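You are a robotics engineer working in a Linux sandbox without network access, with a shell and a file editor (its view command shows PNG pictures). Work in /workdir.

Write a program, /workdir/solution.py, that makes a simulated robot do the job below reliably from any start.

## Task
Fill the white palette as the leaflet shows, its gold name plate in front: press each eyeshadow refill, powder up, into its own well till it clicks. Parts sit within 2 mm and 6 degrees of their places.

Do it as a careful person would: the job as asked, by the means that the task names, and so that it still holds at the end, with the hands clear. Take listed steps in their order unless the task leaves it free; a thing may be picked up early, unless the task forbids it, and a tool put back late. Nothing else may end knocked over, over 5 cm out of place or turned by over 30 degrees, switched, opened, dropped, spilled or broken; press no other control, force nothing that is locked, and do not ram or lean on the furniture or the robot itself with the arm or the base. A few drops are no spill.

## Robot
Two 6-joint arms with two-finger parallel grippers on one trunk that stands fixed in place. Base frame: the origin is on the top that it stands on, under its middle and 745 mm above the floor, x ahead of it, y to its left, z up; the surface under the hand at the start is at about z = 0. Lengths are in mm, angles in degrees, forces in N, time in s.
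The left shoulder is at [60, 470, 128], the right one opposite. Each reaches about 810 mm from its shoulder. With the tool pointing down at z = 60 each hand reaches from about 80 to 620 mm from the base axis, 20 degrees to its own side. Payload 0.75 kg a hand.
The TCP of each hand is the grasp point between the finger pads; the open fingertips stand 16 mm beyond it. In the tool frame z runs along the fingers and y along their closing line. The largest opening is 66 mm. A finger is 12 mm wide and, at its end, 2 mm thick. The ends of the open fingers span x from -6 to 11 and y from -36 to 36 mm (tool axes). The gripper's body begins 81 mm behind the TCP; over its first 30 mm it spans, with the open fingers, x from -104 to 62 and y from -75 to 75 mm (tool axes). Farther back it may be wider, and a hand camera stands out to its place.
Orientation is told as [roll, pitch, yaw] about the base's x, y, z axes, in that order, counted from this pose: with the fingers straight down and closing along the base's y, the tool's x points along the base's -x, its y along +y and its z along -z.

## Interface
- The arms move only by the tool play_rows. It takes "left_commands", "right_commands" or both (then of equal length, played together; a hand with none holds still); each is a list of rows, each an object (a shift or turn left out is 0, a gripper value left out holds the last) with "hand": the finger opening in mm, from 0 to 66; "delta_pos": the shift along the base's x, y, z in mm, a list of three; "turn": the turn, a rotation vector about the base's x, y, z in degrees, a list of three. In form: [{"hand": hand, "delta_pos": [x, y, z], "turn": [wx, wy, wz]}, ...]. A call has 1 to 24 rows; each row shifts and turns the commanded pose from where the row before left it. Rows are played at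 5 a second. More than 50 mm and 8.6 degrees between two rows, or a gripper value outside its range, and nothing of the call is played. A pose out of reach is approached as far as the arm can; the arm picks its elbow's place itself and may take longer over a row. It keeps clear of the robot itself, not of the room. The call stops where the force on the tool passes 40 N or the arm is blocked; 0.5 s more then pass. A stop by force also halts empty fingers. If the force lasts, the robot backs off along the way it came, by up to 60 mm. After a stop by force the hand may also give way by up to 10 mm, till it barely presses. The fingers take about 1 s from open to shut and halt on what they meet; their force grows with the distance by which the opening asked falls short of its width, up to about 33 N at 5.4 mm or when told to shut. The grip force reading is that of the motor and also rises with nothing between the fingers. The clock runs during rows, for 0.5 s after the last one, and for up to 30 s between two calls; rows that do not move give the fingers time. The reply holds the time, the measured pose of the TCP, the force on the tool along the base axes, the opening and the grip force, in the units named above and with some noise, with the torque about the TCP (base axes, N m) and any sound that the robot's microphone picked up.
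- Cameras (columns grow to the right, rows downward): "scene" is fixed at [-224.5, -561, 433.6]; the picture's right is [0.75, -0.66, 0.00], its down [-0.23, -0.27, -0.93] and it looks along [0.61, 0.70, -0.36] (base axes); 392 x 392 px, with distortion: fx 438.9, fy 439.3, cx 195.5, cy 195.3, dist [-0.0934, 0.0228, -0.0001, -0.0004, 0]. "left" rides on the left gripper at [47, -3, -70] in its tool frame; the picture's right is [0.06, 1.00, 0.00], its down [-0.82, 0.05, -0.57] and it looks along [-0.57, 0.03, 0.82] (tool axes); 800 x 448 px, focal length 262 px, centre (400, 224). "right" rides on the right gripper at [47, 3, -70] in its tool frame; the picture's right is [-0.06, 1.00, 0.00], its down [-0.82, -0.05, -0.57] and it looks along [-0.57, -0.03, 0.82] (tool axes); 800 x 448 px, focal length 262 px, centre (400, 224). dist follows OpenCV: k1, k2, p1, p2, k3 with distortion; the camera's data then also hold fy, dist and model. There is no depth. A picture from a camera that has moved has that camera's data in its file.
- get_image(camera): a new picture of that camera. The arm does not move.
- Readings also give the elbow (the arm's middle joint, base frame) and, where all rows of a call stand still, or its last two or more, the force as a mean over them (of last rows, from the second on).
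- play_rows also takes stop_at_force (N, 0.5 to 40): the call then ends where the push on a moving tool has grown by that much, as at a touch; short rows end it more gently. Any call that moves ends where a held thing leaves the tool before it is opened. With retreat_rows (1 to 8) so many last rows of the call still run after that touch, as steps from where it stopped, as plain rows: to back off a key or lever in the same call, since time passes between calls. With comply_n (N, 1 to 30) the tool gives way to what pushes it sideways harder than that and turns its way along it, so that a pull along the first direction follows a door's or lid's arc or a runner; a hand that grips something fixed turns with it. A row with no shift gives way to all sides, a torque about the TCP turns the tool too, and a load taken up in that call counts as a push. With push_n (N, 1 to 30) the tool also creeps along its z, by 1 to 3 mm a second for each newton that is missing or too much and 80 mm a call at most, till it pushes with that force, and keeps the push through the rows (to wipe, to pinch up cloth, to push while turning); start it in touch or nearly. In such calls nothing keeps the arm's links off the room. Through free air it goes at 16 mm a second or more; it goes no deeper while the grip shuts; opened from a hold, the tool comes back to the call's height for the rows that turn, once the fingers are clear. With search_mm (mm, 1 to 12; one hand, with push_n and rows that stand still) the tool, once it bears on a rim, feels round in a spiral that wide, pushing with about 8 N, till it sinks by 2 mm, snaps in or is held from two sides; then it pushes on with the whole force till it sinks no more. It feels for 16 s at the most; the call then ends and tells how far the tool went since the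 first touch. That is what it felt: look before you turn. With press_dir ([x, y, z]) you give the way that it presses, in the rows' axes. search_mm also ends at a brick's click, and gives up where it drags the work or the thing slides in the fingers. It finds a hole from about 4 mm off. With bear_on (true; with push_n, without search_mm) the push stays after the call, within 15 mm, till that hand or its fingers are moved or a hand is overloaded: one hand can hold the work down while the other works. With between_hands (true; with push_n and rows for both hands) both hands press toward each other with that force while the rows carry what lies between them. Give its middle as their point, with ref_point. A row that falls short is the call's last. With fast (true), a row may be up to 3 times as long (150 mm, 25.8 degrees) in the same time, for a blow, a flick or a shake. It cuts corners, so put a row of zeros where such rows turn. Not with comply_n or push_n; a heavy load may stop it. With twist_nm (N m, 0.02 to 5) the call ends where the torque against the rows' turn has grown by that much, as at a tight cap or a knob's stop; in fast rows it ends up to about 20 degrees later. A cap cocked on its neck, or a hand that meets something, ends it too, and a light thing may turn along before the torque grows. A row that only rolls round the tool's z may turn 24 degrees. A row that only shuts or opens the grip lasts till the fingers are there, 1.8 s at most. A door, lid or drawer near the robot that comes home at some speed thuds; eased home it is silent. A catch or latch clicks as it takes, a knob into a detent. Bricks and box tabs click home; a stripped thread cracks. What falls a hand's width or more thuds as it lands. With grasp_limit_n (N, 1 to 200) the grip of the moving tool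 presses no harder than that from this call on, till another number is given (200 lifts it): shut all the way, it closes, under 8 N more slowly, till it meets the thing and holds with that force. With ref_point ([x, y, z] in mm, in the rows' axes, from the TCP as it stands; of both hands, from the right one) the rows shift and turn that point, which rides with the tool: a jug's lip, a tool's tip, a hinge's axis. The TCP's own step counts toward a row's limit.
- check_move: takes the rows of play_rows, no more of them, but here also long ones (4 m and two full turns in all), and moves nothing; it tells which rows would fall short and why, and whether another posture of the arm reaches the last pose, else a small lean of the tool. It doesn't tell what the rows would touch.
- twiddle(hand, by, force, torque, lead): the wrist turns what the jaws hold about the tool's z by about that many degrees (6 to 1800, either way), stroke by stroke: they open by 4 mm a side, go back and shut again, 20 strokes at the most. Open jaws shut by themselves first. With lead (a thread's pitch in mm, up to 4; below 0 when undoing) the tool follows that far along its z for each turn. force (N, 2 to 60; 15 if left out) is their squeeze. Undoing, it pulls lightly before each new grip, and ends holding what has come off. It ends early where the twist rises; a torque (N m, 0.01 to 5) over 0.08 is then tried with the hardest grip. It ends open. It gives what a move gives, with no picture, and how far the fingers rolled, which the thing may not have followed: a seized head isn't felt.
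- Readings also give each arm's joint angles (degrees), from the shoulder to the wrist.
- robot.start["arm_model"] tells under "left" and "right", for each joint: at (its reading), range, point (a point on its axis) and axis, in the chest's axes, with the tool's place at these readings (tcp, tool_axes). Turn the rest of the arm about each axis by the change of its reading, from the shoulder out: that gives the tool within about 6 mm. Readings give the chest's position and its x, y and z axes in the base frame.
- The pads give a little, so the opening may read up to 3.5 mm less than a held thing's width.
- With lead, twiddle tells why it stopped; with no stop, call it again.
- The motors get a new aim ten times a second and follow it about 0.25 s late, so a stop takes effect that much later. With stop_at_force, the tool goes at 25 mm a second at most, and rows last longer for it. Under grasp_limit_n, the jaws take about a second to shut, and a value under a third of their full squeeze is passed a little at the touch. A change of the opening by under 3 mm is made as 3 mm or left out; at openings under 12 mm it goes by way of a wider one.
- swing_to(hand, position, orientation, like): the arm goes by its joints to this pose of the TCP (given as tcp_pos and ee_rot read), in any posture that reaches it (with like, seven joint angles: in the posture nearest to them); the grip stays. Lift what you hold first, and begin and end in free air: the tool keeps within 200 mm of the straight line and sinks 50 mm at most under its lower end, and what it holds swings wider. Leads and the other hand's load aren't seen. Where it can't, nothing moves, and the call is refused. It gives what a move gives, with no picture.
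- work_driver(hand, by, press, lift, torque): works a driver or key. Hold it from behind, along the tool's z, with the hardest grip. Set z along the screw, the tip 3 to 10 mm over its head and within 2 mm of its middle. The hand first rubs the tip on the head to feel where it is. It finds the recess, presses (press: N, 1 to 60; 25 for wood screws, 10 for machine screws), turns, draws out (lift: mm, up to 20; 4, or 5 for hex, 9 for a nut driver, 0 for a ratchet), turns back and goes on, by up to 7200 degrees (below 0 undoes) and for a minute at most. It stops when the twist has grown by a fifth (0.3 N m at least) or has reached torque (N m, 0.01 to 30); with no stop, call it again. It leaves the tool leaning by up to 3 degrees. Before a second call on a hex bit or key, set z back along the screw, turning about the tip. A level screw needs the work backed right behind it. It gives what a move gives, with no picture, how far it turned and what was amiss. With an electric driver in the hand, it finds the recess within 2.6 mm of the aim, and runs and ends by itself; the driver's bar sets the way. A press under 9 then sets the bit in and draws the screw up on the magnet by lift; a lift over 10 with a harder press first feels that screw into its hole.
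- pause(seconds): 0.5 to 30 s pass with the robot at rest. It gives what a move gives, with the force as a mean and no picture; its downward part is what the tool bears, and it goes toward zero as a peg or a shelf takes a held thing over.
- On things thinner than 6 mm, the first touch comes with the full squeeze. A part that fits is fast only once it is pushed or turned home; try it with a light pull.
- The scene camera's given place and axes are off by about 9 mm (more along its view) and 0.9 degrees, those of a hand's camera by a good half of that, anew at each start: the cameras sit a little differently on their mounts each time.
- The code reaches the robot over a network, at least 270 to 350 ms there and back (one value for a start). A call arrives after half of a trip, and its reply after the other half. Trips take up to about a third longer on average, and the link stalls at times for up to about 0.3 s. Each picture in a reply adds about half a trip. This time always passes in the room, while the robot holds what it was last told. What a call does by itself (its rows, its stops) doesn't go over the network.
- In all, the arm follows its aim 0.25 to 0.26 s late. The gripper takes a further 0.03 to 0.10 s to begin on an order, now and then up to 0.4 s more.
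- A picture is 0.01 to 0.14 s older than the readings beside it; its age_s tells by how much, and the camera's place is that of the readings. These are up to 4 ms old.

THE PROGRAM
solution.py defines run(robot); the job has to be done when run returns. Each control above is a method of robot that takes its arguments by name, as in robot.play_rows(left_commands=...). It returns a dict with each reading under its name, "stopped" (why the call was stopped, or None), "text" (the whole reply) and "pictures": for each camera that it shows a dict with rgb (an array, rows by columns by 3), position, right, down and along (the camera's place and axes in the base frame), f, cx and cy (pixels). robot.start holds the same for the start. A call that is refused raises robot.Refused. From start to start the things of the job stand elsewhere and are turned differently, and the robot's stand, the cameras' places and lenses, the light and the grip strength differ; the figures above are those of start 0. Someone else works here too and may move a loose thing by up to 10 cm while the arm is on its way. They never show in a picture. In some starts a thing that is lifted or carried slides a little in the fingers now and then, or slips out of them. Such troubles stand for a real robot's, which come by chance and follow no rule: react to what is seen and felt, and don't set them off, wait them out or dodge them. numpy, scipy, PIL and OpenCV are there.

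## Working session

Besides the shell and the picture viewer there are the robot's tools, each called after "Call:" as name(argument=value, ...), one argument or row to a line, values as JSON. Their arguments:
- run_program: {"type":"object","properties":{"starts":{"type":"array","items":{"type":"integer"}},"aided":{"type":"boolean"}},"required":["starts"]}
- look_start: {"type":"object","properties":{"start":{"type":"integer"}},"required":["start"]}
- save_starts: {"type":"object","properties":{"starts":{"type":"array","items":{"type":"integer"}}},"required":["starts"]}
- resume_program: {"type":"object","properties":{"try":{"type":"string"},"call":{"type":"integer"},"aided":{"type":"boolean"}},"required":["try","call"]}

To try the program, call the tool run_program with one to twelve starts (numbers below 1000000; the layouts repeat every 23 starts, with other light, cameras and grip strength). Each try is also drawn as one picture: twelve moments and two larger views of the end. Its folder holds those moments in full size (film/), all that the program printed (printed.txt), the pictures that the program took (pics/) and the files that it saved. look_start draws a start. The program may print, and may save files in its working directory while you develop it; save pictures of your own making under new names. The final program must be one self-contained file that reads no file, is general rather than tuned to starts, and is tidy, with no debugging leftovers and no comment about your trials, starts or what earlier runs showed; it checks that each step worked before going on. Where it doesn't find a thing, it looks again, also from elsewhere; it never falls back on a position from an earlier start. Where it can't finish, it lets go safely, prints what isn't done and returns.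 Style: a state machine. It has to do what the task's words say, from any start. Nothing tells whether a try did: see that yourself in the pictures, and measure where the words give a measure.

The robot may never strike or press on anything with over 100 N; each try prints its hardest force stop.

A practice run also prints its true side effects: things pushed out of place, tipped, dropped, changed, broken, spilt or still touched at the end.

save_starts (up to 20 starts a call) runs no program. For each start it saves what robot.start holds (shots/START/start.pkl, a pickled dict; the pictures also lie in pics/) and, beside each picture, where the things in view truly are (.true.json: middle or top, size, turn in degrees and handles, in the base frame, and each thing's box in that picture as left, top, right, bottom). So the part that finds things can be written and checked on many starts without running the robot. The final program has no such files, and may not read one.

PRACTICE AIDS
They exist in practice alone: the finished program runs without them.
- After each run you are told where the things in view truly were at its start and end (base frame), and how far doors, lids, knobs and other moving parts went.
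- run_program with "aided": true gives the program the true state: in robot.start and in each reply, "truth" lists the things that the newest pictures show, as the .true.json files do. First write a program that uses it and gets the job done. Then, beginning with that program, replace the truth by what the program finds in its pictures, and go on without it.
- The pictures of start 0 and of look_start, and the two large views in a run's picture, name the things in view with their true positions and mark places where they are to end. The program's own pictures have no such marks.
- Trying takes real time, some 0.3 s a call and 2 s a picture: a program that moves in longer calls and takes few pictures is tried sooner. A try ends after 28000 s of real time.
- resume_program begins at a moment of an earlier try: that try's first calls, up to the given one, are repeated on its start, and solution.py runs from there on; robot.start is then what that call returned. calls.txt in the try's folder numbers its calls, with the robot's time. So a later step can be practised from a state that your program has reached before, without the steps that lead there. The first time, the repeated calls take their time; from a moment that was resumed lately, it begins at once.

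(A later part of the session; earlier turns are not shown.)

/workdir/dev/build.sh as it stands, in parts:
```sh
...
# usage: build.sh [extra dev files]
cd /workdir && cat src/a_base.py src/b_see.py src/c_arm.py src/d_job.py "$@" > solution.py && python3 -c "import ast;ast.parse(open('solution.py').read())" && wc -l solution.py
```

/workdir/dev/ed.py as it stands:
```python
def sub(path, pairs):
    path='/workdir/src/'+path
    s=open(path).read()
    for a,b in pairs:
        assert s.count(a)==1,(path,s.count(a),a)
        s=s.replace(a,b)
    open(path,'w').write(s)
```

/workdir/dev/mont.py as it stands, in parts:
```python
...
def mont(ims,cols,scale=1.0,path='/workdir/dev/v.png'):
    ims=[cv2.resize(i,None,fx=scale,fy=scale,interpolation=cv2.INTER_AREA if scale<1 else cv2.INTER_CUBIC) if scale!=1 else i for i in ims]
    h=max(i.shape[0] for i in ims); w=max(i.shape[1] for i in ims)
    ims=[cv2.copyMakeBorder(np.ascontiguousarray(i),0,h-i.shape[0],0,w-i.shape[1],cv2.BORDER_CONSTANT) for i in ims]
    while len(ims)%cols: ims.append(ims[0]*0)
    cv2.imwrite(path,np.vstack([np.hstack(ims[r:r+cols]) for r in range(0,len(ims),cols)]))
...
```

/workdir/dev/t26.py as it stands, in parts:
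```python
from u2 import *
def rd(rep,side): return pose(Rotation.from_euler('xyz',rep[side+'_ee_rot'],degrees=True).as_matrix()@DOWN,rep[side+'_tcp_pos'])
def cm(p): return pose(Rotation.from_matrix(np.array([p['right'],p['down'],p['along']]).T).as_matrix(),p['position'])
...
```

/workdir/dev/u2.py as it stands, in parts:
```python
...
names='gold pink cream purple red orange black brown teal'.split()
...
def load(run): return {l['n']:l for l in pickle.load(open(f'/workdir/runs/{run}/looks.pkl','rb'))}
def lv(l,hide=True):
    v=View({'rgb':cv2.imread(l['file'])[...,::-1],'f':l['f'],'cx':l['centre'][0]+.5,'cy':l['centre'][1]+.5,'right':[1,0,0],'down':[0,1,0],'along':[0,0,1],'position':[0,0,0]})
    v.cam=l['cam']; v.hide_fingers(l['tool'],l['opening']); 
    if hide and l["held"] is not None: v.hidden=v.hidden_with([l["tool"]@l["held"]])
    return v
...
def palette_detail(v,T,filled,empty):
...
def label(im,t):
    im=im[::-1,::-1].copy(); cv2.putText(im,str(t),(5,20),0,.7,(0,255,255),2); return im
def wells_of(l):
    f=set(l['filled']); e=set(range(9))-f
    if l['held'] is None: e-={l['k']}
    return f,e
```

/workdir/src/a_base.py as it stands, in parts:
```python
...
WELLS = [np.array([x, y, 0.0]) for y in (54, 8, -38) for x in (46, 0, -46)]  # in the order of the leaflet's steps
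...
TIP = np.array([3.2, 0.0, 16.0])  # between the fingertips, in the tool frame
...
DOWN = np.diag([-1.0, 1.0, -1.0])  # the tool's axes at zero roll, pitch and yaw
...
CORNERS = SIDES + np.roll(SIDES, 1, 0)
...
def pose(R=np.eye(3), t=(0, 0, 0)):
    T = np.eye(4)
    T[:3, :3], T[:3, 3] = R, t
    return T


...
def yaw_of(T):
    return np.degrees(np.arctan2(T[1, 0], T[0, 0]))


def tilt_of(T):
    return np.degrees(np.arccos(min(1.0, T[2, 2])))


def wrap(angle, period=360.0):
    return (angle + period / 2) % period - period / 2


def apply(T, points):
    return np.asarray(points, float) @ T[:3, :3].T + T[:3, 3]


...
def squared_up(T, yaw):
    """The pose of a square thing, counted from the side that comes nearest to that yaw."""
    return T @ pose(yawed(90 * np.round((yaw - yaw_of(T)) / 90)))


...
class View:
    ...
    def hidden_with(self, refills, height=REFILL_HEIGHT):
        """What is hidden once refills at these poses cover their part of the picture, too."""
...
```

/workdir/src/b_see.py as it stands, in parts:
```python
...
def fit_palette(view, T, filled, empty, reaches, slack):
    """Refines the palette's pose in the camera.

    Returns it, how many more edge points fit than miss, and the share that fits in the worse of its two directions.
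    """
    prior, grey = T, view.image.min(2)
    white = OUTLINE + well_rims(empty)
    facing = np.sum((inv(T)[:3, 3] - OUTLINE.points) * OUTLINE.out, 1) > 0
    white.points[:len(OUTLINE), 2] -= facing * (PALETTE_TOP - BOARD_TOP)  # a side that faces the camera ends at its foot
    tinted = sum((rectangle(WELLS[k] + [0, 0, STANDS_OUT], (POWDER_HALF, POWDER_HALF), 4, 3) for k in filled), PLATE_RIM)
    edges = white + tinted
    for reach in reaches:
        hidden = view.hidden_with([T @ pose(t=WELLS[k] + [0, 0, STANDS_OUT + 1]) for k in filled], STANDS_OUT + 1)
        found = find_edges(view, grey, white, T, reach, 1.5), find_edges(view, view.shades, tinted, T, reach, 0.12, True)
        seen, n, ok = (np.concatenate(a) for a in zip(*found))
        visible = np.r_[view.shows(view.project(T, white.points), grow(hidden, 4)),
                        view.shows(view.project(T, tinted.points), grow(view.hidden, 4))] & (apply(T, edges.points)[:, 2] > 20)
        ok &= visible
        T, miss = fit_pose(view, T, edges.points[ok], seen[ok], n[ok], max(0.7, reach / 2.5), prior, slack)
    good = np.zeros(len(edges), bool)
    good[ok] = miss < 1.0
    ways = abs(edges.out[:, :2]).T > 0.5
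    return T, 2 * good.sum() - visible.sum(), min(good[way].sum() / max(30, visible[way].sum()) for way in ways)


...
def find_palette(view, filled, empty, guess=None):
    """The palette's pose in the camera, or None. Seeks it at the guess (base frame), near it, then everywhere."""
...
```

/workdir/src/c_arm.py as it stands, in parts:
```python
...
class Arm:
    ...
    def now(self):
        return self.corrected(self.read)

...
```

View /workdir/runs/022_start4/film.png

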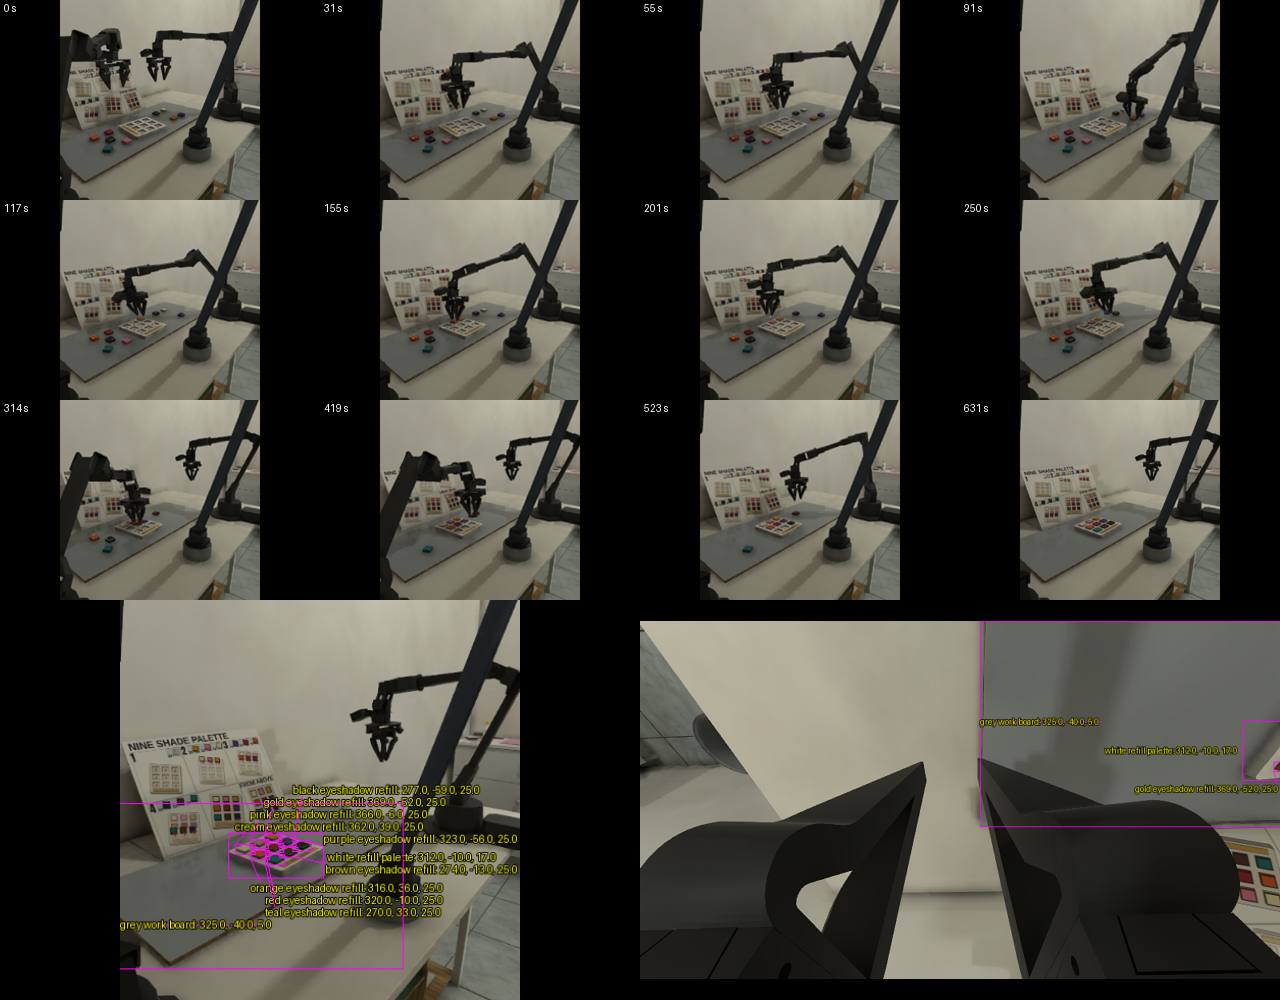

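```bash
cd /workdir; T() { sed 's/np.float64//g; s/array//g' runs/$1/trace.txt | awk "/^\[$2 /,/^\[$3 /" | cut -c1-200; }; T 022_start4 0 31 | grep -v stock; echo; T 022_start4 176 238; for r in 4 13; do (cd dev; python3 replay.py ../runs/022_start$r >/dev/null 2>&1 &) ; done
```

```text
[0 0s] begin  right
     pal 0 (([295.3, -19.6]), (170.4), ([ 1. , -0.4]), (-0.6)) true ([289.0, -16.0, 17.0], 172.0)
     pal 0 (([286.3, -16.3]), (170.7), ([-0.3,  0.8]), (-0.1)) true ([289.0, -16.0, 17.0], 172.0)
[0 0s] survey  left
     pal 3 (([296.9, -21.7]), (170.5), ([ 0.9, -0.2]), (-0.3)) true ([289.0, -16.0, 17.0], 172.0)
     pal 6 (([285. , -19.1]), (170.5), ([-0.1,  0.7]), (0.3)) true ([289.0, -16.0, 17.0], 172.0)
[6 20s] turn_palette  left
     pal 9 (([292.2, -20.1]), (170.7), ([ 1.3, -0.1]), (-1.1)) true ([289.0, -16.0, 17.0], 172.0)
     pal 11 (([291.4, -18.7]), (170.4), ([ 1.1, -0.1]), (-2.4)) true ([289.0, -16.0, 17.0], 172.0)
   call 15 play_rows [] stopped in row 8 (right hand): the held thing left the tool; the commanded pose is now the measured one
   TROUBLE the right arm stopped: stopped in row 8 (right hand): the held thing left the tool; the commanded pose is now the measured one
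[15 43s] recover  right
[17 46s] survey  right
     pal 19 (([292.4, -24.3]), (177.6), ([ 1.2, -0.6]), (-0.8)) true ([289.0, -21.0, 17.0], 179.0)
[19 50s] turn_palette  right
     pal 21 (([291.5, -24.7]), (177.5), ([ 1.2, -0.1]), (-1.0)) true ([289.0, -21.0, 17.0], 179.0)
     pal 23 (([291.5, -24.1]), (177.6), ([ 1.1, -0.1]), (-1.2)) true ([289.0, -21.0, 17.0], 179.0)
     pal 31 (([290.8, -24. ]), (-90.2), ([ 1.2, -0.6]), (-0.7)) true ([288.0, -20.0, 17.0], -89.0)
[31 78s] locate gold right

[176 381s] locate black left
     plan ('left', -91, 12, 44, '')
     pal 178 (([300.2, -11.7]), (-87.6), ([-0.3,  1.4]), (0.2)) true ([305.0, -10.0, 17.0], -86.0)
     stock {'brown': (357, -194), 'teal': (253, 197), 'black': (305, 149)} true ([305.0, 150.0, 16.0], -90.0, 0)
     plan ('left', -92, 12, 44, '')
[178 384s] take_refill black left
[185 398s] carry black left
     pal 187 (([305.2, -13. ]), (-87.2), ([-0.1,  1. ]), (0.6)) true ([305.0, -10.0, 17.0], -86.0)
     hold True [-0.9 -0.   2.3  0.  -0.1  0. ] at [-17.4 -15.8  50.7] [-8.5  9.4 -0.1] z [33.4 37.8 38.3] 28.8
     pal 189 False true ([305.0, -10.0, 17.0], -86.0)
[189 405s] seek_palette black left
     pal 191 (([302.7, -12.4]), (-87.5), ([-0. ,  0.8]), (0.5)) true ([305.0, -10.0, 17.0], -86.0)
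[191 412s] carry black left
     pal 193 (([305.3, -13.1]), (-87.2), ([0., 1.]), (0.1)) true ([305.0, -10.0, 17.0], -86.0)
     hold True [-0.9 -0.   2.3  0.  -0.1  0. ] at [-13.7 -18.   53.3] [-8.9  9.1 -0.3] z [36.  40.6 40.7] 28.8
     pal 195 (([305. , -12.4]), (-87.3), ([0.2, 1. ]), (0.4)) true ([305.0, -10.0, 17.0], -86.0)
     hold True [-0.9 -0.   2.3  0.  -0.1  0. ] at [-2.3 -4.5 30.5] [-8.7  8.9 -0.3] z [13.3 17.8 17.9] 28.8
[195 422s] insert black left
     pal 199 False true ([306.0, -12.0, 17.0], -85.0)
[200 434s] carry black left
     pal 202 (([307. , -14.7]), (-86.5), ([0.1, 1. ]), (0.5)) true ([306.0, -12.0, 17.0], -85.0)
     hold True [-0.3 -0.   1.5  0.  -6.1  0. ] at [-16.5 -12.7  55.4] [-9.1  2.8 -0.5] z [39.5 40.9 44.2] 28.9
     pal 204 (([306.7, -14.1]), (-86.7), ([0.4, 0.8]), (0.2)) true ([306.0, -12.0, 17.0], -85.0)
     hold True [-0.3 -0.   1.5  0.  -6.1  0. ] at [-4.8 -6.7 29.1] [-8.9  9.1  0.2] z [11.7 16.3 16.4] 28.9
[204 440s] insert black left
   TROUBLE the left arm cannot reach [277. -68.  50.]
[205 444s] recover black left
[207 448s] set_down black left
     pal 209 (([302.4, -15.9]), (-87.0), ([-0. ,  1.3]), (-0.1)) true ([306.0, -12.0, 17.0], -85.0)
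     stock {'brown': (356, -202), 'teal': (253, 197)} true ([238.0, 102.0, 49.0], -84.0, 2)
     hold True [-0.3 -0.   1.5  0.  -6.1  0. ] at [-164.8  -20.2   29.5] [-1.   0.4  0.3] z [16.2 16.4 16.7] 28.9
[213 461s] locate black left
     plan ('right', 93, 12, 44, '')
     pal 216 False true ([306.0, -12.0, 17.0], -85.0)
     stock {'brown': (356, -202), 'teal': (257, 195), 'black': (239, 97)} true ([236.0, 101.0, 16.0], -84.0, 0)
     plan ('right', 95, 12, 44, '')
[216 472s] take_refill black right
[224 489s] carry black right
     pal 226 (([310.3, -15.6]), (-86.3), ([ 1.5, -0.9]), (-0.8)) true ([306.0, -12.0, 17.0], -85.0)
     hold True [-2.3  0.  -3.   0.  -0.5  0. ] at [-10.6  20.6  50.4] [ 9.2  8.8 -0.4] z [33.1 37.6 37.8] 28.8
     pal 228 (([309.5, -15.8]), (-86.3), ([ 1.4, -0.8]), (-1.0)) true ([306.0, -12.0, 17.0], -85.0)
     hold True [-2.3  0.  -3.   0.  -0.5  0. ] at [-5.8  6.  31.4] [ 8.9  9.1 -0.1] z [14.  18.6 18.7] 28.8
[228 496s] insert black right
     pal 231 (([310.4, -13.9]), (-86.4), ([ 1.4, -0.9]), (-0.7)) true ([308.0, -10.0, 17.0], -85.0)
     hold True [-2.3  0.  -3.   0.  -0.5  0. ] at [ 2.  -2.  11.3] [9.3 9.4 0.2] z [-6.2 -1.4 -1.4] 28.8
[233 508s] press black right
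     pal 235 (([312. , -14.1]), (-86.8), ([ 1.4, -0.7]), (-0.9)) true ([308.0, -10.0, 17.0], -85.0)
     lies black True ([274.0, -59.0, 26.0], -85.0, 0)
   call 237 play_rows ['heard: snap'] None
[238 518s] locate brown right
```

```bash
cd /workdir; T() { sed 's/np.float64//g; s/array//g' runs/$1/trace.txt | awk "/^\[$2 /,/^\[$3 /" | cut -c1-200; }; T 022_start13 27 114 | sed 's/stock.*true/stock true/'; echo; T 022_start13 238 286
```

```text
[27 60s] locate pink right
     plan ('right', 91, 12, 44, '')
     pal 29 False true ([299.0, -87.0, 17.0], -89.0)
     stock true ([245.0, 65.0, 16
     plan ('right', 87, 12, 44, '')
[29 64s] take_refill pink right
   TROUBLE the fingers missed the refill
[35 77s] recover pink right
[37 81s] survey pink right
     pal 39 False true ([299.0, -87.0, 17.0], -89.0)
     stock true ([251.0, 65.0, 16
[39 84s] locate pink right
     plan ('right', 89, 12, 44, '')
     pal 41 False true ([299.0, -87.0, 17.0], -89.0)
     stock true ([251.0, 65.0, 16
     plan ('right', 87, 12, 44, '')
[41 90s] take_refill pink right
[48 104s] carry pink right
     pal 50 (([301., -88.]), (-92.5), ([-1.3, -3.6]), (-2.4)) true ([299.0, -87.0, 17.0], -89.0)
     hold True [-1.4 -0.  -0.8  0.  -0.1  0. ] at [-15.1  12.3  48.9] [ 9.   9.4 -0.5] z [31.5 36.1 36.3] 29.0
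     pal 52 (([300.4, -88.2]), (-92.5), ([-1.1, -3.7]), (-2.2)) true ([299.0, -87.0, 17.0], -89.0)
     hold True [-1.4 -0.  -0.8  0.  -0.1  0. ] at [-4.9  4.7 28.2] [ 8.8  9.1 -0.2] z [10.9 15.5 15.6] 29.0
[52 111s] insert pink right
     pal 56 (([303.7, -85.1]), (-91.8), ([-1.2, -3.6]), (-2.3)) true ([303.0, -84.0, 17.0], -88.0)
     hold True [-1.4 -0.  -0.8  0.  -0.1  0. ] at [ 1.9 -1.5 10.6] [ 9.   8.8 -0.5] z [-6.7 -2.1 -2. ] 29.0
[58 122s] press pink right
     pal 60 (([303.1, -85.8]), (-91.8), ([-1. , -3.7]), (-0.1)) true ([303.0, -84.0, 17.0], -88.0)
     lies pink True ([357.0, -83.0, 26.0], -90.0, 0)
   call 62 play_rows ['heard: snap'] None
[63 131s] locate cream right
     plan ('right', 87, 12, 44, '')
     pal 65 (([319.4, -80.2]), (-92.0), ([-2.7, -2.6]), (-3.0)) true ([303.0, -84.0, 17.0], -88.0)
     stock true ([365.0, -315.0, 16.0], -90.0, 0)
     plan ('right', 86, 12, 44, '')
[65 135s] take_refill cream right
[72 148s] carry cream right
     pal 74 (([302.2, -86. ]), (-91.1), ([-1. , -3.9]), (-1.9)) true ([303.0, -84.0, 17.0], -88.0)
     hold True [ 0.4  0.  -1.9  0.  -0.3  0. ] at [-7.8 -5.1 51.7] [ 8.1  7.4 -1.3] z [34.9 38.8 39. ] 29.0
     pal 76 (([302.3, -85.9]), (-91.2), ([-0.9, -3.8]), (-2.0)) true ([303.0, -84.0, 17.0], -88.0)
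     hold True [ 0.4  0.  -1.9  0.  -0.3  0. ] at [-4.8  4.4 30.9] [8.9 8.8 0.3] z [13.6 18.2 18.3] 29.0
[76 155s] insert cream right
     pal 81 (([303.7, -84.3]), (-91.1), ([-0.9, -3.8]), (-1.9)) true ([305.0, -82.0, 17.0], -88.0)
     hold False [  1.    0.   -4.1   0.  -15.3   0. ] at [ 4.  -4.7 15.8] [ 8.4 -6.6 -1.1] z [-0.9  2.5  3.5] 29.2
[82 167s] carry cream right
     pal 84 (([303.7, -85.7]), (-90.9), ([-0.6, -3.6]), (-1.1)) true ([305.0, -82.0, 17.0], -88.0)
     hold False [  1.    0.   -4.1   0.  -15.3   0. ] at [12.3 11.5 54.9] [ 8.7 -9.2 -0.2] z [37.6 42.1 42.3] 29.2
[84 172s] set_down cream right
     pal 86 False true ([305.0, -82.0, 17.0], -88.0)
     stock true ([239.0, 40.0, 53.0], -88.0, 6)
     hold False [  1.    0.   -4.1   0.  -15.3   0. ] at [ 73.2 118.6  35. ] [ 0.1 -0.2  0.5] z [21.9 21.9 22. ] 29.2
[90 190s] locate cream right
     plan ('right', 89, 12, 44, '')
     pal 92 False true ([305.0, -82.0, 17.0], -88.0)
     stock true ([238.0, 38.0, 16.0], -88.0, 0)
     plan ('right', 88, 12, 44, '')
[92 193s] take_refill cream right
[99 208s] carry cream right
     pal 101 (([304.2, -84.6]), (-91.0), ([-0.8, -3.8]), (-2.2)) true ([305.0, -82.0, 17.0], -88.0)
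     hold True [-0.4  0.  -2.4  0.  -0.4  0. ] at [-13.   14.8  46.4] [9.  9.3 0.3] z [29.  33.7 33.8] 28.9
     pal 103 (([304.2, -84.2]), (-91.0), ([-0.9, -3.8]), (-2.4)) true ([305.0, -82.0, 17.0], -88.0)
     hold True [-0.4  0.  -2.4  0.  -0.4  0. ] at [-5.3  5.1 30.8] [ 8.8  9.  -0.1] z [13.5 18.  18.2] 28.9
[103 213s] insert cream right
     pal 107 (([305.8, -82. ]), (-90.9), ([-0.8, -3.8]), (-2.3)) true ([307.0, -80.0, 17.0], -88.0)
     hold True [-0.4  0.  -2.4  0.  -0.4  0. ] at [ 1.8 -1.9 10.8] [9.5 9.5 0.2] z [-6.8 -1.9 -1.9] 28.9
[109 225s] press cream right
     pal 111 (([306. , -82.4]), (-91.1), ([-0.9, -3.8]), (0.1)) true ([307.0, -80.0, 17.0], -88.0)
     lies cream True ([360.0, -32.0, 26.0], -90.0, 0)
   call 113 play_rows ['heard: snap'] None
[114 236s] locate purple right

[238 493s] locate teal right
     plan ('left', -79, 12, 44, '')
     pal 241 (([333.8, -57.5]), (-86.0), ([-1.4, -3.5]), (-0.2)) true ([320.0, -69.0, 17.0], -89.0)
     stock {'teal': (250, 156)} true ([246.0, 147.0, 16.0], 102.0, 0)
     plan ('left', -75, 12, 44, '')
[241 503s] take_refill teal left
[248 518s] carry teal left
     pal 250 (([328.7, -59.3]), (-86.8), ([-1.6, -3.3]), (-1.4)) true ([320.0, -69.0, 17.0], -89.0)
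     hold True [-0.9  0.  -0.9  0.  -0.6  0. ] at [-11.8  -8.1  52.2] [-9.1  8.9  1.1] z [34.8 39.5 39.5] 28.9
     pal 252 (([328.2, -59.4]), (-86.7), ([-1.6, -3.3]), (-1.2)) true ([320.0, -69.0, 17.0], -89.0)
     hold True [-0.9  0.  -0.9  0.  -0.6  0. ] at [-6.6 -4.8 30.8] [-9.1  9.   0.2] z [13.4 18.1 18.1] 28.9
[252 524s] insert teal left
     pal 256 (([328.7, -60. ]), (-86.6), ([-1.5, -3.3]), (-0.9)) true ([321.0, -69.0, 17.0], -89.0)
     hold True [ 0.1  0.  -2.4  0.  -9.6  0. ] at [ 4.6  5.8 14.1] [-8.9 -0.7  0.8] z [-1.2 -0.9  3.4] 29.2
[257 534s] carry teal left
[257 534s] set_down teal left
     pal 259 (([331.1, -56.4]), (-85.9), ([-1.6, -2.8]), (0.7)) true ([321.0, -70.0, 17.0], -89.0)
     stock {} true ([249.0, 41.0, 51.0], 91.0, 2)
     hold True [ 0.1  0.  -2.4  0.  -9.6  0. ] at [-65.6 -31.2  32.9] [-0.8  0.3 -0.8] z [19.6 19.7 20. ] 29.0
[263 546s] locate teal left
     plan ('left', -86, 12, 44, '')
     pal 265 (([330.5, -57.5]), (-86.2), ([-1.5, -3.3]), (2.2)) true ([321.0, -70.0, 17.0], -89.0)
     stock {'teal': (252, 50)} true ([246.0, 41.0, 16.0], 91.0, 0)
     plan ('left', -87, 12, 44, '')
[265 548s] take_refill teal left
[272 560s] carry teal left
     pal 274 (([328.4, -59. ]), (-86.7), ([-1.6, -3.3]), (-0.6)) true ([321.0, -70.0, 17.0], -89.0)
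     hold True [-1.6  0.  -1.1  0.  -0.5  0. ] at [-14.3 -11.7  48.6] [-8.9  9.   0.6] z [31.2 35.9 35.9] 28.9
     pal 276 (([328.5, -59.5]), (-86.7), ([-1.6, -3.3]), (-1.2)) true ([321.0, -70.0, 17.0], -89.0)
     hold True [-1.6  0.  -1.1  0.  -0.5  0. ] at [-4.9 -6.2 30.6] [-9.2  9.2  0.1] z [13.2 18.  18. ] 28.9
[276 566s] insert teal left
     pal 279 (([329.3, -60.9]), (-86.6), ([-1.6, -3.3]), (-1.6)) true ([321.0, -70.0, 17.0], -89.0)
     hold True [-1.6  0.  -1.1  0.  -0.5  0. ] at [ 2.3  1.8 10.4] [-9.4  9.5 -0.3] z [-7.2 -2.3 -2.3] 28.9
[281 576s] press teal left
     pal 283 (([329.7, -60.3]), (-86.4), ([-1.6, -3.2]), (0.1)) true ([322.0, -71.0, 17.0], -89.0)
     lies teal True ([282.0, -26.0, 26.0], 91.0, 0)
   call 285 play_rows ['heard: snap'] None
[286 586s] inspect  left
```

```bash
cd /workdir/dev; sleep 75; ls ../runs/022*/looks.pkl; cat mont.py; cat > t31.py <<'EOF'
from u2 import *
# usage: t31.py RUN n...   palette overlay at those looks
L=load(sys.argv[1]); ims=[]
for n in map(int,sys.argv[2:]):
    l=L[n]; v=lv(l); f,e=wells_of(l); F=find_palette(v,f,e,l['palette'])
    T,sc,sh=fit_palette(v,inv(v.cam)@l['palette'] if F is None else F,f,e,(10,7,5,3,2) if F is None else (3,2),[10,10,3,1,1,5])
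    print(n,l['state'],F is not None,sc,sh,(v.cam@T)[:3,3],tilt_of(v.cam@T))
    ims.append(label(palette_detail(v,T,f,e),n))
mont(ims,2,1)
EOF
python3 t31.py 022_start4 11 189 199 204
```

```text
../runs/022_start13/looks.pkl
../runs/022_start4/looks.pkl
import cv2,numpy as np,sys,glob
def mont(ims,cols,scale=1.0,path='/workdir/dev/v.png'):
    ims=[cv2.resize(i,None,fx=scale,fy=scale,interpolation=cv2.INTER_AREA if scale<1 else cv2.INTER_CUBIC) if scale!=1 else i for i in ims]
    h=max(i.shape[0] for i in ims); w=max(i.shape[1] for i in ims)
    ims=[cv2.copyMakeBorder(np.ascontiguousarray(i),0,h-i.shape[0],0,w-i.shape[1],cv2.BORDER_CONSTANT) for i in ims]
    while len(ims)%cols: ims.append(ims[0]*0)
    cv2.imwrite(path,np.vstack([np.hstack(ims[r:r+cols]) for r in range(0,len(ims),cols)]))
if __name__=='__main__':
    d=sys.argv[1]; cols=int(sys.argv[2]); sc=float(sys.argv[3])
    fs=sorted(glob.glob(d+'/pics/*.png'))
    fs=[f for f in fs if not f.split('/')[-1].startswith('000')]
    idx=[int(a) for a in sys.argv[4:]] or range(len(fs))
    ims=[]
    for i in idx:
        im=cv2.imread(fs[i])
        if 'scene' not in fs[i]: im=im[::-1,::-1].copy()
        cv2.putText(im,f'{i} '+fs[i].split('/')[-1],(5,20),0,0.7,(0,255,255),2)
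        ims.append(im)
    mont(ims,cols,sc)
11 turn_palette True 332 0.9285714285714286 [291.36 -18.6   26.23] 0.19049435984735988
189 carry False 83 0.5625 [305.57 -12.78  25.15] 0.28573371515013907
199 insert False 23 0.30612244897959184 [306.21 -12.53  22.91] 2.5235615604417734
204 carry True 106 0.8157894736842105 [306.59 -14.3   24.97] 0.32759740258200143
```

View /workdir/dev/v.png

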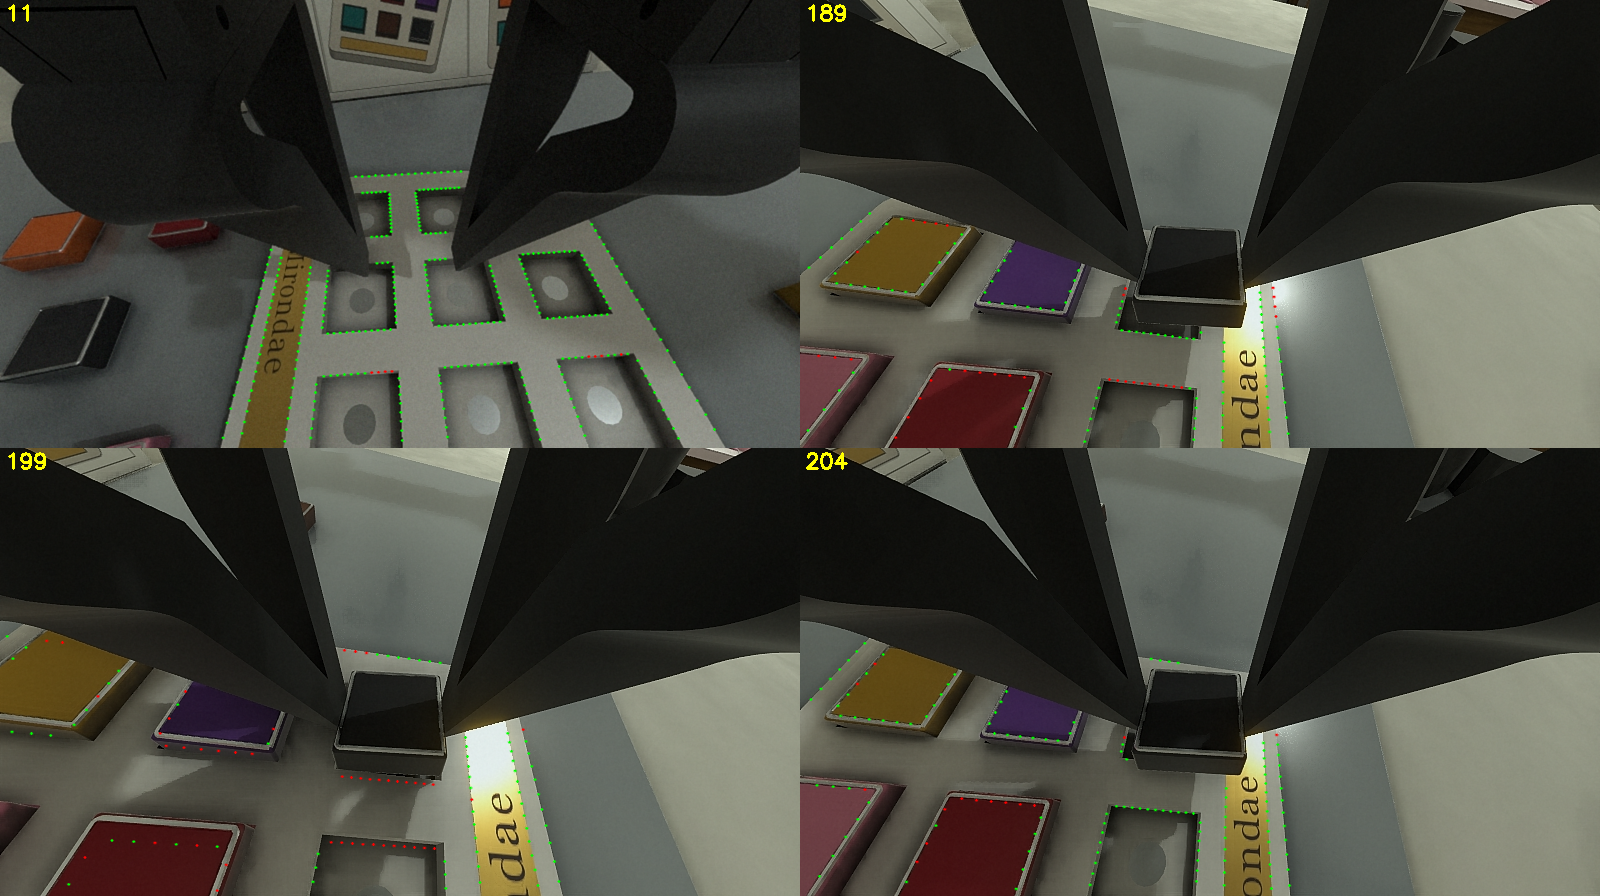

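```bash
cd /workdir/dev; (for r in 19 18; do python3 replay.py ../runs/022_start$r >/dev/null 2>&1; done &  for r in 1 7; do python3 replay.py ../runs/022_start$r >/dev/null 2>&1; done; wait); cat > t11.py <<'EOF'
from u2 import *
ims=[]; S=[]; t0=time.time()
for run in sys.argv[1:]:
  for n,l in load(run).items():
    if l['palette'] is None or l['state']=='take_refill' or l['state']=='measure': continue
    v=lv(l); f,e=wells_of(l); F=find_palette(v,f,e,l['palette'])
    if F is None and l['state'] in('locate','survey','set_down'): continue
    T,sc,sh=fit_palette(v,inv(v.cam)@l['palette'] if F is None else F,f,e,(10,7,5,3,2) if F is None else (3,2),[10,10,3,1,1,5])
    t=l['truth']['white refill palette']; P=v.cam@T
    if F is not None: S.append([sc,sh,norm(P[:2,3]-t['centre'][:2]),abs(wrap(yaw_of(P)-t['yaw'])),tilt_of(P),abs(P[2,3]-25)])
    if F is None or sh<0.8 or sc<110 or S[-1][4]>3 or S[-1][5]>6:
        print(run,n,l['state'],l['k'],F is not None,sc,'%.2f'%sh,np.array(S[-1][2:]) if F is not None else '')
        ims.append(label(palette_detail(v,T,f,e),n))
print(len(S),time.time()-t0); print(np.percentile(S,[0,1,5,50,95,100],axis=0))
if ims: mont(ims[:8],2,1)
EOF
python3 t11.py 022_start4 022_start13 022_start19 > /tmp/a & python3 t11.py 022_start18 022_start1 022_start7 >/tmp/b; wait; cat /tmp/a /tmp/b
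```

```text
022_start4 145 insert 4 True 152 0.77 [1.13 1.81 0.02 0.3 ]
022_start4 189 carry 6 False 83 0.56 
022_start4 195 carry 6 True 95 0.74 [2.57 1.35 0.24 0.37]
022_start4 199 insert 6 False 23 0.31 
022_start4 202 carry 6 True 139 0.79 [2.77 1.48 0.06 0.09]
022_start4 204 carry 6 True 106 0.82 [2.38 1.7  0.33 0.03]
022_start4 240 locate 7 True 97 0.84 [6.69 1.78 0.5  1.09]
022_start13 3 survey None True 370 1.00 [5.86 3.12 3.7  1.84]
022_start13 5 locate 0 True 153 0.67 [11.76  3.99  0.36  1.84]
022_start13 65 locate 2 True 361 0.86 [18.79  4.02  2.02  9.41]
022_start13 111 press 2 True 179 0.77 [2.52 3.14 0.06 2.51]
022_start13 116 locate 3 True 100 0.92 [13.77  3.93  1.16  4.68]
022_start13 166 locate 5 True 107 0.96 [18.47  2.69  1.05  0.27]
022_start13 241 locate 8 True 243 0.74 [18.19  3.01  0.16  1.39]
022_start19 132 locate 4 True 99 0.93 [6.66 2.65 0.76 0.73]
022_start19 189 carry 6 True 113 0.79 [3.97 2.37 0.35 0.38]
022_start19 224 locate 8 True 105 0.94 [8.23 2.12 0.65 1.46]
157 77.80437016487122
[[ 95.     0.67   0.9    0.91   0.01   0.  ]
 [ 98.12   0.74   1.05   0.95   0.01   0.01]
 [121.8    0.81   1.69   1.19   0.03   0.03]
 [226.     0.94   4.52   1.94   0.24   0.44]
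 [375.2    1.    13.26   4.     1.21   2.87]
 [494.     1.    18.79   4.23   3.7    9.41]]
022_start18 119 locate 4 True 97 0.95 [8.6  2.26 1.43 1.06]
022_start1 195 carry 6 True 153 0.79 [4.08 0.58 0.27 0.75]
022_start1 199 insert 6 True 102 0.82 [3.96 1.06 0.18 0.01]
022_start7 128 locate 4 True 101 0.85 [5.37 1.14 0.59 1.01]
145 51.8162407875061
[[ 97.     0.79   0.63   0.02   0.     0.  ]
 [101.44   0.8    0.82   0.07   0.02   0.01]
 [146.8    0.82   1.78   0.38   0.04   0.02]
 [242.     0.96   4.08   1.26   0.18   0.35]
 [416.8    1.     8.47   2.87   1.     2.47]
 [511.     1.    14.59   3.68   1.62   4.72]]
```

```bash
cd /workdir/dev; cat > /tmp/e3.py <<'EOF'
from ed import sub
sub('b_see.py', [
("""    for reach in reaches:
        hidden = view.hidden_with([T @""", """    closeness = np.clip(120 / inv(T)[2, 3], 1, 1.6)
    for reach in np.round(closeness * np.array(reaches)):
        hidden = view.hidden_with([T @"""),
("""    good[ok] = miss < 1.0
    ways""", """    good[ok] = miss < np.maximum(1.0, 0.4 * view.f / apply(T, edges.points[ok])[:, 2])
    ways"""),
])
EOF
PYTHONPATH=. python3 /tmp/e3.py; python3 t11.py 022_start4 022_start13 022_start19 > /tmp/a & python3 t11.py 022_start18 022_start1 022_start7 >/tmp/b; wait; cat /tmp/a /tmp/b
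```

```text
022_start4 189 carry 6 False 93 0.58 
022_start4 199 insert 6 False 79 0.89 
022_start4 202 carry 6 True 143 0.79 [2.77 1.48 0.06 0.09]
022_start4 240 locate 7 True 97 0.84 [6.69 1.78 0.5  1.09]
022_start13 3 survey None True 370 1.00 [5.86 3.12 3.7  1.84]
022_start13 5 locate 0 True 153 0.67 [11.76  3.99  0.36  1.84]
022_start13 65 locate 2 True 361 0.86 [18.79  4.02  2.02  9.41]
022_start13 111 press 2 True 183 0.78 [2.52 3.14 0.06 2.51]
022_start13 116 locate 3 True 100 0.92 [13.77  3.93  1.16  4.68]
022_start13 166 locate 5 True 107 0.96 [18.47  2.69  1.05  0.27]
022_start13 241 locate 8 True 243 0.74 [18.19  3.01  0.16  1.39]
022_start19 132 locate 4 True 99 0.93 [6.66 2.65 0.76 0.73]
022_start19 224 locate 8 True 105 0.94 [8.23 2.12 0.65 1.46]
157 66.54059648513794
[[ 97.     0.67   0.9    0.9    0.01   0.  ]
 [ 99.56   0.76   1.04   0.95   0.01   0.01]
 [134.6    0.85   1.69   1.19   0.03   0.02]
 [227.     0.95   4.52   1.94   0.24   0.44]
 [375.2    1.    13.26   4.     1.21   2.87]
 [494.     1.    18.79   4.23   3.7    9.41]]
022_start18 119 locate 4 True 97 0.95 [8.6  2.26 1.43 1.06]
022_start1 203 press 6 True 164 0.79 [4.26 1.05 0.09 0.21]
022_start7 128 locate 4 True 101 0.85 [5.37 1.14 0.59 1.01]
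145 46.73166465759277
[[ 97.     0.79   0.63   0.02   0.01   0.  ]
 [107.16   0.81   0.82   0.07   0.02   0.  ]
 [162.4    0.85   1.78   0.38   0.05   0.02]
 [242.     0.96   4.08   1.26   0.18   0.36]
 [416.8    1.     8.47   2.87   1.     2.47]
 [511.     1.    14.59   3.68   1.62   4.72]]
```

```bash
cd /workdir/dev; cat > t32.py <<'EOF'
from u2 import *
# leading corner (short x, short y, height) after each insertion move
src=open('/workdir/src/a_base.py').read()
A=[]
for run in sys.argv[1:]:
    L=load(run); reps=pickle.load(open(f'/workdir/runs/{run}/replies.pkl','rb')); M=pickle.load(open(f'/workdir/runs/{run}/moves.pkl','rb'))
    ns=sorted(L)
    for n in ns:
        if L[n]['state']!='insert': continue
        p=ns[ns.index(n)-1]; l=L[n]; side=[m for m in M if m['n']==n-1][0]['side']
        def read(i):
            r=reps[i-1][2]; return pose(Rotation.from_euler('xyz',r[side+'_ee_rot'],degrees=True).as_matrix()@DOWN,r[side+'_tcp_pos'])
        last=max(i for i in range(n) if i>0 and reps[i-1][0]=='play_rows'); R0=read(last); tw=l['now'][:3,:3]@R0[:3,:3].T; sh=l['now'][:3,3]-R0[:3,3]
        out=[]
        for i in range(p-1,n):
            if reps[i-1][0]!='play_rows': continue
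            R=read(i); now=pose(tw@R[:3,:3],R[:3,3]+sh); X=now@l['held']; W=squared_up(l['palette']@pose(t=WELLS[l['k']]),yaw_of(X)); C=apply(inv(W)@X,15*CORNERS-[0,0,13]); c=C[C[:,2].argmin()]; s=np.sign(CORNERS[C[:,2].argmin()][:2])
            out.append(np.r_[15.4-c[:2]*s,c[2]])
        nx=L[ns[ns.index(n)+1]]
        ok=nx['state']=='press'
        print(run[4:],n,names[l['k']][:4],side[0],l['lean'],'ok ' if ok else 'BAD',' '.join('%5.1f %5.1f %5.1f |'%tuple(o) for o in out))
EOF
python3 t32.py 022_start4 022_start13 022_start19 022_start18 022_start1 022_start7
```

```text
start4 48 gold r 0 ok    7.5   7.3  13.2 |   4.7   4.7  -1.6 |  -1.7  -0.8  -5.3 |  -2.3  -1.5  -7.9 |
start4 71 pink r 24 ok   10.2   8.6  12.0 |   5.0   4.2  -3.2 |  -2.5  -0.7  -6.2 |
start4 97 crea r 24 ok    8.5   7.9  13.2 |   4.9   4.5   1.2 |   6.4   6.4  -4.4 |  -4.3  -2.3  -5.3 |  -4.7  -2.6  -7.6 |
start4 121 purp r 0 ok    9.3   6.4  13.9 |   7.6   4.2  -3.2 |  -2.1  -1.2  -5.1 |  -3.9  -2.8  -8.2 |
start4 145 red l 12 ok    7.7   7.3  14.0 |   4.7   4.9  -2.9 |  -2.3  -0.7  -6.6 |
start4 169 oran l 0 ok    8.9   8.4  13.6 |   3.5   5.1  -0.3 |   5.3   6.2  -4.2 |  -1.3  -0.5  -6.9 |
start4 199 blac l 12 BAD   5.0   7.3  13.3 |   6.7   3.9  -1.2 |  -2.5  -1.8  -6.2 |  -2.0  -1.0  -9.3 |
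start4 231 blac r 12 ok    8.7   8.8  14.0 |   5.6   4.3  -2.1 |  -1.0  -0.0  -6.5 |
start4 255 brow r 0 ok    7.1   9.0  12.7 |   4.5   5.3  -1.3 |  -1.5  -0.0  -5.0 |  -2.4  -0.4  -8.2 |
start4 280 teal l 0 ok    8.7   9.0  13.2 |   3.5   6.0  -3.0 |  -1.9  -0.8  -4.4 |  -2.2  -0.8  -7.1 |
start13 20 gold r 0 ok    8.0   8.1  12.3 |   4.4   5.5  -0.7 |   4.4   5.3   0.6 |  -1.3  -0.5  -7.1 |
start13 56 pink r 12 ok    7.8   7.4  10.9 |   4.2   7.4  -3.2 |  -3.3  -1.6  -6.1 |  -3.3  -1.8  -6.7 |
start13 81 crea r 12 BAD   7.4   7.2  13.6 |   3.1   3.2   0.4 |   4.5   3.9  -1.5 |  -5.2  -3.6   0.9 |  -3.9  -3.0  -3.6 |
start13 107 crea r 12 ok    8.2   7.8  13.5 |   6.0   6.0  -4.0 |   3.4   3.9   1.2 |  -1.1  -0.4  -6.9 |
start13 131 purp r 0 ok    8.7   7.8  12.6 |   5.1   4.9  -3.0 |  -1.1  -1.0  -6.1 |  -1.9  -1.9  -7.2 |
start13 156 red r 24 ok    9.7   8.5   9.5 |   5.8   4.5  -3.0 |  -2.1  -1.6  -5.5 |  -3.9  -2.9  -8.0 |
start13 182 oran l 12 ok    7.6   9.4  13.0 |   4.1   4.4  -0.0 |   4.4   4.6  -3.7 |  -2.5  -1.3  -4.8 |  -2.9  -0.9  -7.9 |
start13 207 blac r 24 ok    8.5   9.4  10.7 |   3.7   4.3  -1.3 |  -3.8  -1.4  -7.0 |
start13 231 brow r 0 ok    7.7   7.4  12.7 |   5.5   4.9  -3.0 |  -0.8   0.0  -7.7 |
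start13 256 teal l 12 BAD   9.4   7.6  13.4 |   5.9   4.9  -2.3 |  -4.8  -3.9  -1.0 |  -3.6  -3.2  -4.8 |
start13 279 teal l 12 ok    7.8   9.0  13.2 |   4.9   5.2  -1.8 |  -0.9   0.5  -6.8 |
start19 34 gold l 0 ok    6.8   8.0  14.0 |   4.1   5.0  -1.7 |  -0.6  -0.2  -5.2 |  -2.1  -1.4  -8.0 |
start19 57 pink l 0 ok    7.2   9.0  12.1 |   5.3   5.4  -2.6 |  -0.0  -0.3  -6.9 |
start19 97 crea l 0 ok    7.8   9.6  13.4 |   5.2   7.0  -1.8 |  -3.2  -2.9  -8.1 |
start19 123 purp l 24 ok    6.2   6.0  12.0 |   3.8   4.4  -0.5 |   6.4   7.1  -1.8 |  -0.5  -0.2  -5.8 |  -5.9  -4.5  -5.6 |
start19 146 red l 0 ok    6.9  10.2  13.0 |   5.4   7.1  -3.4 |  -2.5  -1.5  -6.6 |
start19 169 oran l 0 ok    8.8   9.5  12.9 |   5.5   5.3  -3.0 |  -0.5  -1.2  -8.1 |
start19 192 blac l 0 ok    6.1   8.7  11.7 |   4.2   6.0  -1.7 |  -0.4  -0.3  -7.4 |
start19 215 brow l 12 ok    7.5   8.3  13.9 |   4.6   5.2  -1.1 |  -1.0  -0.7  -6.7 |
start19 240 teal l 0 ok    7.4   8.3  12.9 |   5.2   6.3  -4.2 |   7.6   6.8  -4.1 |  -1.3  -0.7  -6.4 |
start18 37 gold r 0 ok    8.7   9.3  12.2 |   4.2   6.3  -1.0 |  -1.6  -0.8  -6.8 |
start18 61 pink l 12 ok    7.4   8.8  13.0 |   3.9   5.6  -1.4 |  -3.0  -1.2  -7.0 |
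start18 86 crea r 24 ok    8.9   8.4  14.1 |   3.5   4.5  -2.8 |  -2.3  -0.9  -4.4 |  -2.2  -0.3  -8.5 |
start18 109 purp r 0 ok    7.1   8.5  13.2 |   5.2   5.8  -1.6 |  -2.0  -1.1  -6.6 |
start18 135 red l 0 ok    9.8   7.2  12.1 |   5.8   4.3  -3.8 |   4.7   4.5  -0.9 |  -2.4  -0.7  -6.3 |  -2.5  -0.8  -7.3 |
start18 159 oran l 0 ok    8.9   9.6  13.8 |   3.5   5.7  -2.4 |  -2.3  -1.2  -5.6 |  -2.8  -1.4  -7.7 |
start18 184 blac l 12 ok    6.8  10.0  12.9 |   1.7   4.7   1.8 |   3.7   5.6  -0.1 |  -3.0  -0.9  -4.8 |  -3.4  -0.7  -8.3 |
start18 209 brow r 0 ok    7.7   8.1  13.0 |   5.1   5.8  -3.3 |  -0.7   0.3  -5.1 |  -2.4  -1.0  -8.0 |
start18 233 teal l 0 ok    7.8   9.2  12.9 |   4.7   6.3  -2.8 |  -3.0  -1.1  -6.8 |
start1 35 gold l 12 ok    8.6  10.5  11.9 |   2.6   5.3  -1.6 |  -1.9  -0.9  -6.6 |
start1 59 pink l 0 ok    9.5   8.4  13.8 |   4.9   5.1  -2.9 |  -1.5  -0.9  -5.1 |  -3.3  -2.3  -7.2 |
start1 99 crea l 12 ok    7.0   7.5  12.9 |   5.3   4.8  -3.0 |  -1.8  -0.6  -7.1 |
start1 124 purp r 12 ok    7.9   8.0  14.0 |   4.7   5.2  -2.2 |  -1.3   0.4  -4.2 |  -2.0  -0.1  -8.2 |
start1 149 red l 0 ok    9.1   7.4  13.9 |   6.1   5.7  -3.1 |  -2.0  -0.6  -4.0 |  -4.1  -1.7  -8.2 |
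start1 173 oran l 0 ok    8.4   8.7  13.3 |   4.8   5.6  -2.7 |  -2.1  -1.3  -4.9 |  -2.4  -1.5  -8.4 |
start1 199 blac l 0 ok    7.9   9.5  13.1 |   5.3   5.5  -3.3 |  -1.7  -0.3  -4.0 |  -1.5   0.2  -8.3 |
start1 224 brow r 12 ok    8.2   7.8  13.1 |   3.9   3.4  -1.7 |  -1.6  -0.1  -5.0 |  -1.9  -0.3  -8.4 |
start1 248 teal l 0 ok    8.5   9.3  14.1 |   6.0   5.3  -3.3 |  -1.3  -0.2  -7.5 |
start7 27 gold r 12 ok    8.8   8.4  14.2 |   3.7   4.9  -2.1 |  -3.4  -1.7  -4.4 |  -3.1  -1.5  -7.1 |
start7 51 pink l 12 ok    6.5   9.9  13.8 |   3.8   5.6  -1.0 |  -2.4  -1.5  -7.3 |
start7 94 crea l 12 ok    6.1   7.9  12.5 |   5.5   7.1  -3.8 |   2.9   4.4   0.2 |  -1.3  -0.6  -5.6 |  -1.6  -0.8  -6.0 |
start7 118 purp r 0 ok    7.5   8.8  13.9 |   5.2   4.9  -2.3 |  -0.9  -0.2  -6.8 |
start7 143 red l 12 ok    8.6   8.6  13.4 |   5.8   5.7  -3.6 |   3.1   4.7   1.4 |  -3.4  -1.2  -7.9 |
start7 167 oran l 0 ok    8.3   9.8  13.6 |   4.0   5.3  -2.4 |  -1.5  -1.2  -4.1 |  -1.8  -1.1  -9.2 |
start7 192 blac l 12 ok    6.4   9.0  12.8 |   6.8   4.9  -3.7 |   6.7   3.9  -2.8 |  -3.6  -2.1  -5.8 |  -3.5  -1.9  -7.9 |
start7 217 brow r 0 ok    7.6   7.9  12.8 |   5.2   5.9  -2.2 |  -2.4  -1.1  -4.8 |  -2.1  -0.7  -8.5 |
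start7 242 teal l 0 ok    7.7   8.4  13.4 |   5.8   5.5  -2.4 |  -0.7  -0.7  -4.4 |  -2.0  -0.8  -7.6 |
```

```bash
cd /workdir/dev; cat > t33.py <<'EOF'
from u2 import *
run=sys.argv[1]; L=load(run); reps=pickle.load(open(f'/workdir/runs/{run}/replies.pkl','rb')); M=pickle.load(open(f'/workdir/runs/{run}/moves.pkl','rb'))
a,b=map(int,sys.argv[2:4]); ims=[]
for i in range(a,b+1):
    n,k,r=reps[i-1]
    if n=='play_rows':
        s=list(k)[0].split('_')[0]; m=[m for m in M if m['n']==i]
        print(i,s,len(k[s+'_commands']),r[s+'_tcp_pos'],r[s+'_ee_rot'],r[s+'_opening'],r[s+'_gripper_force'],r[s+'_wrist_force'],m[0]['err'][:3] if m else '',r['stopped'] or '')
    else:
        l=L[i]; t=l['truth'].get(names[l['k']]+' eyeshadow refill') if l['k'] is not None else None
        print(i,'look',l['state'],'tip',apply(l['now'],TIP),t and (t['centre'],t['yaw'],t['tilt'])); ims.append(label(cv2.imread(l['file']),i))
mont(ims,2,1)
EOF
python3 t33.py 022_start13 28 48
```

```text
28 right 12 [251.9, 75.1, 106.8] [3.6, -13.0, 90.7] 44.0 0.0 [1.8, 2.6, 3.0] [ 2.75  2.28 -1.06] 
29 look locate tip [251.89  75.2   90.38] ([245.0, 65.0, 16.0], -90.0, 0)
30 right 5 [247.4, 56.1, 65.3] [3.2, -13.5, 87.0] 44.0 0.2 [7.4, 18.4, -0.1] [1.01 0.5  4.1 ] 
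31 look take_refill tip [247.54  56.4   48.88] ([245.0, 65.0, 16.0], -90.0, 0)
32 right 7 [248.3, 56.3, 41.7] [3.9, -12.6, 85.2] 44.0 0.1 [-0.4, 0.2, 3.7] [-0.29 -0.65 -3.31] 
33 right 5 [247.2, 53.8, 26.2] [4.2, -11.4, 85.8] 44.0 0.1 [-2.1, -4.8, 3.3] [-1.39 -3.15 -5.81] 
34 right 5 [248.6, 57.7, 37.7] [3.6, -13.0, 85.8] 44.0 0.0 [1.4, 2.7, -5.1] [0.01 0.75 5.69] 
35 right 3 [248.8, 58.7, 40.4] [3.4, -13.4, 85.9] 0.0 12.8 [3.7, 7.1, -3.3]  
36 right 3 [248.4, 59.1, 40.9] [3.5, -13.5, 85.8] 12.0 0.1 [3.7, 10.7, -2.7]  
37 right 7 [247.8, 59.0, 77.6] [3.4, -13.8, 85.9] 12.0 0.1 [-0.4, -1.2, -6.3] [-0.6  -0.1   1.18] 
38 right 10 [247.7, 61.9, 113.4] [3.7, 0.1, 70.4] 65.5 0.0 [-7.6, -23.4, -5.9] [ 0.24  3.15 -2.7 ] 
39 look survey tip [246.62  58.85  97.3 ] ([251.0, 65.0, 16.0], -90.0, 0)
40 right 10 [252.8, 53.9, 111.3] [3.6, -13.3, 88.1] 44.5 0.0 [7.9, 19.6, 0.7] [-0.2  -1.76  3.52] 
41 look locate tip [252.81  54.13  94.88] ([251.0, 65.0, 16.0], -90.0, 0)
42 right 5 [253.6, 56.1, 55.8] [3.9, -12.5, 86.3] 44.5 0.0 [1.8, 3.0, 5.0] [ 0.39 -0.45 -4.69] 
43 look take_refill tip [253.53  56.14  39.38] ([251.0, 65.0, 16.0], -90.0, 0)
44 right 5 [254.8, 58.4, 45.0] [3.8, -12.6, 85.9] 44.5 0.1 [1.2, 1.7, 3.4] [ 0.18  0.9  -0.68] 
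45 right 6 [254.1, 56.8, 32.5] [3.8, -12.7, 85.8] 44.5 0.1 [2.1, 3.8, 3.9] [-0.52 -0.7  -0.18] 
46 right 3 [254.2, 56.6, 31.0] [3.7, -12.8, 85.8] 29.0 25.2 [2.7, 6.8, 6.4]  
47 look take_refill tip [254.2   56.73  14.58] ([250.0, 66.0, 15.0], -91.0, 0)
48 right 8 [253.8, 57.4, 81.7] [3.4, -13.5, 85.9] 29.0 25.3 [0.1, 2.0, -6.6] [-0.4   0.8   5.28] 
```

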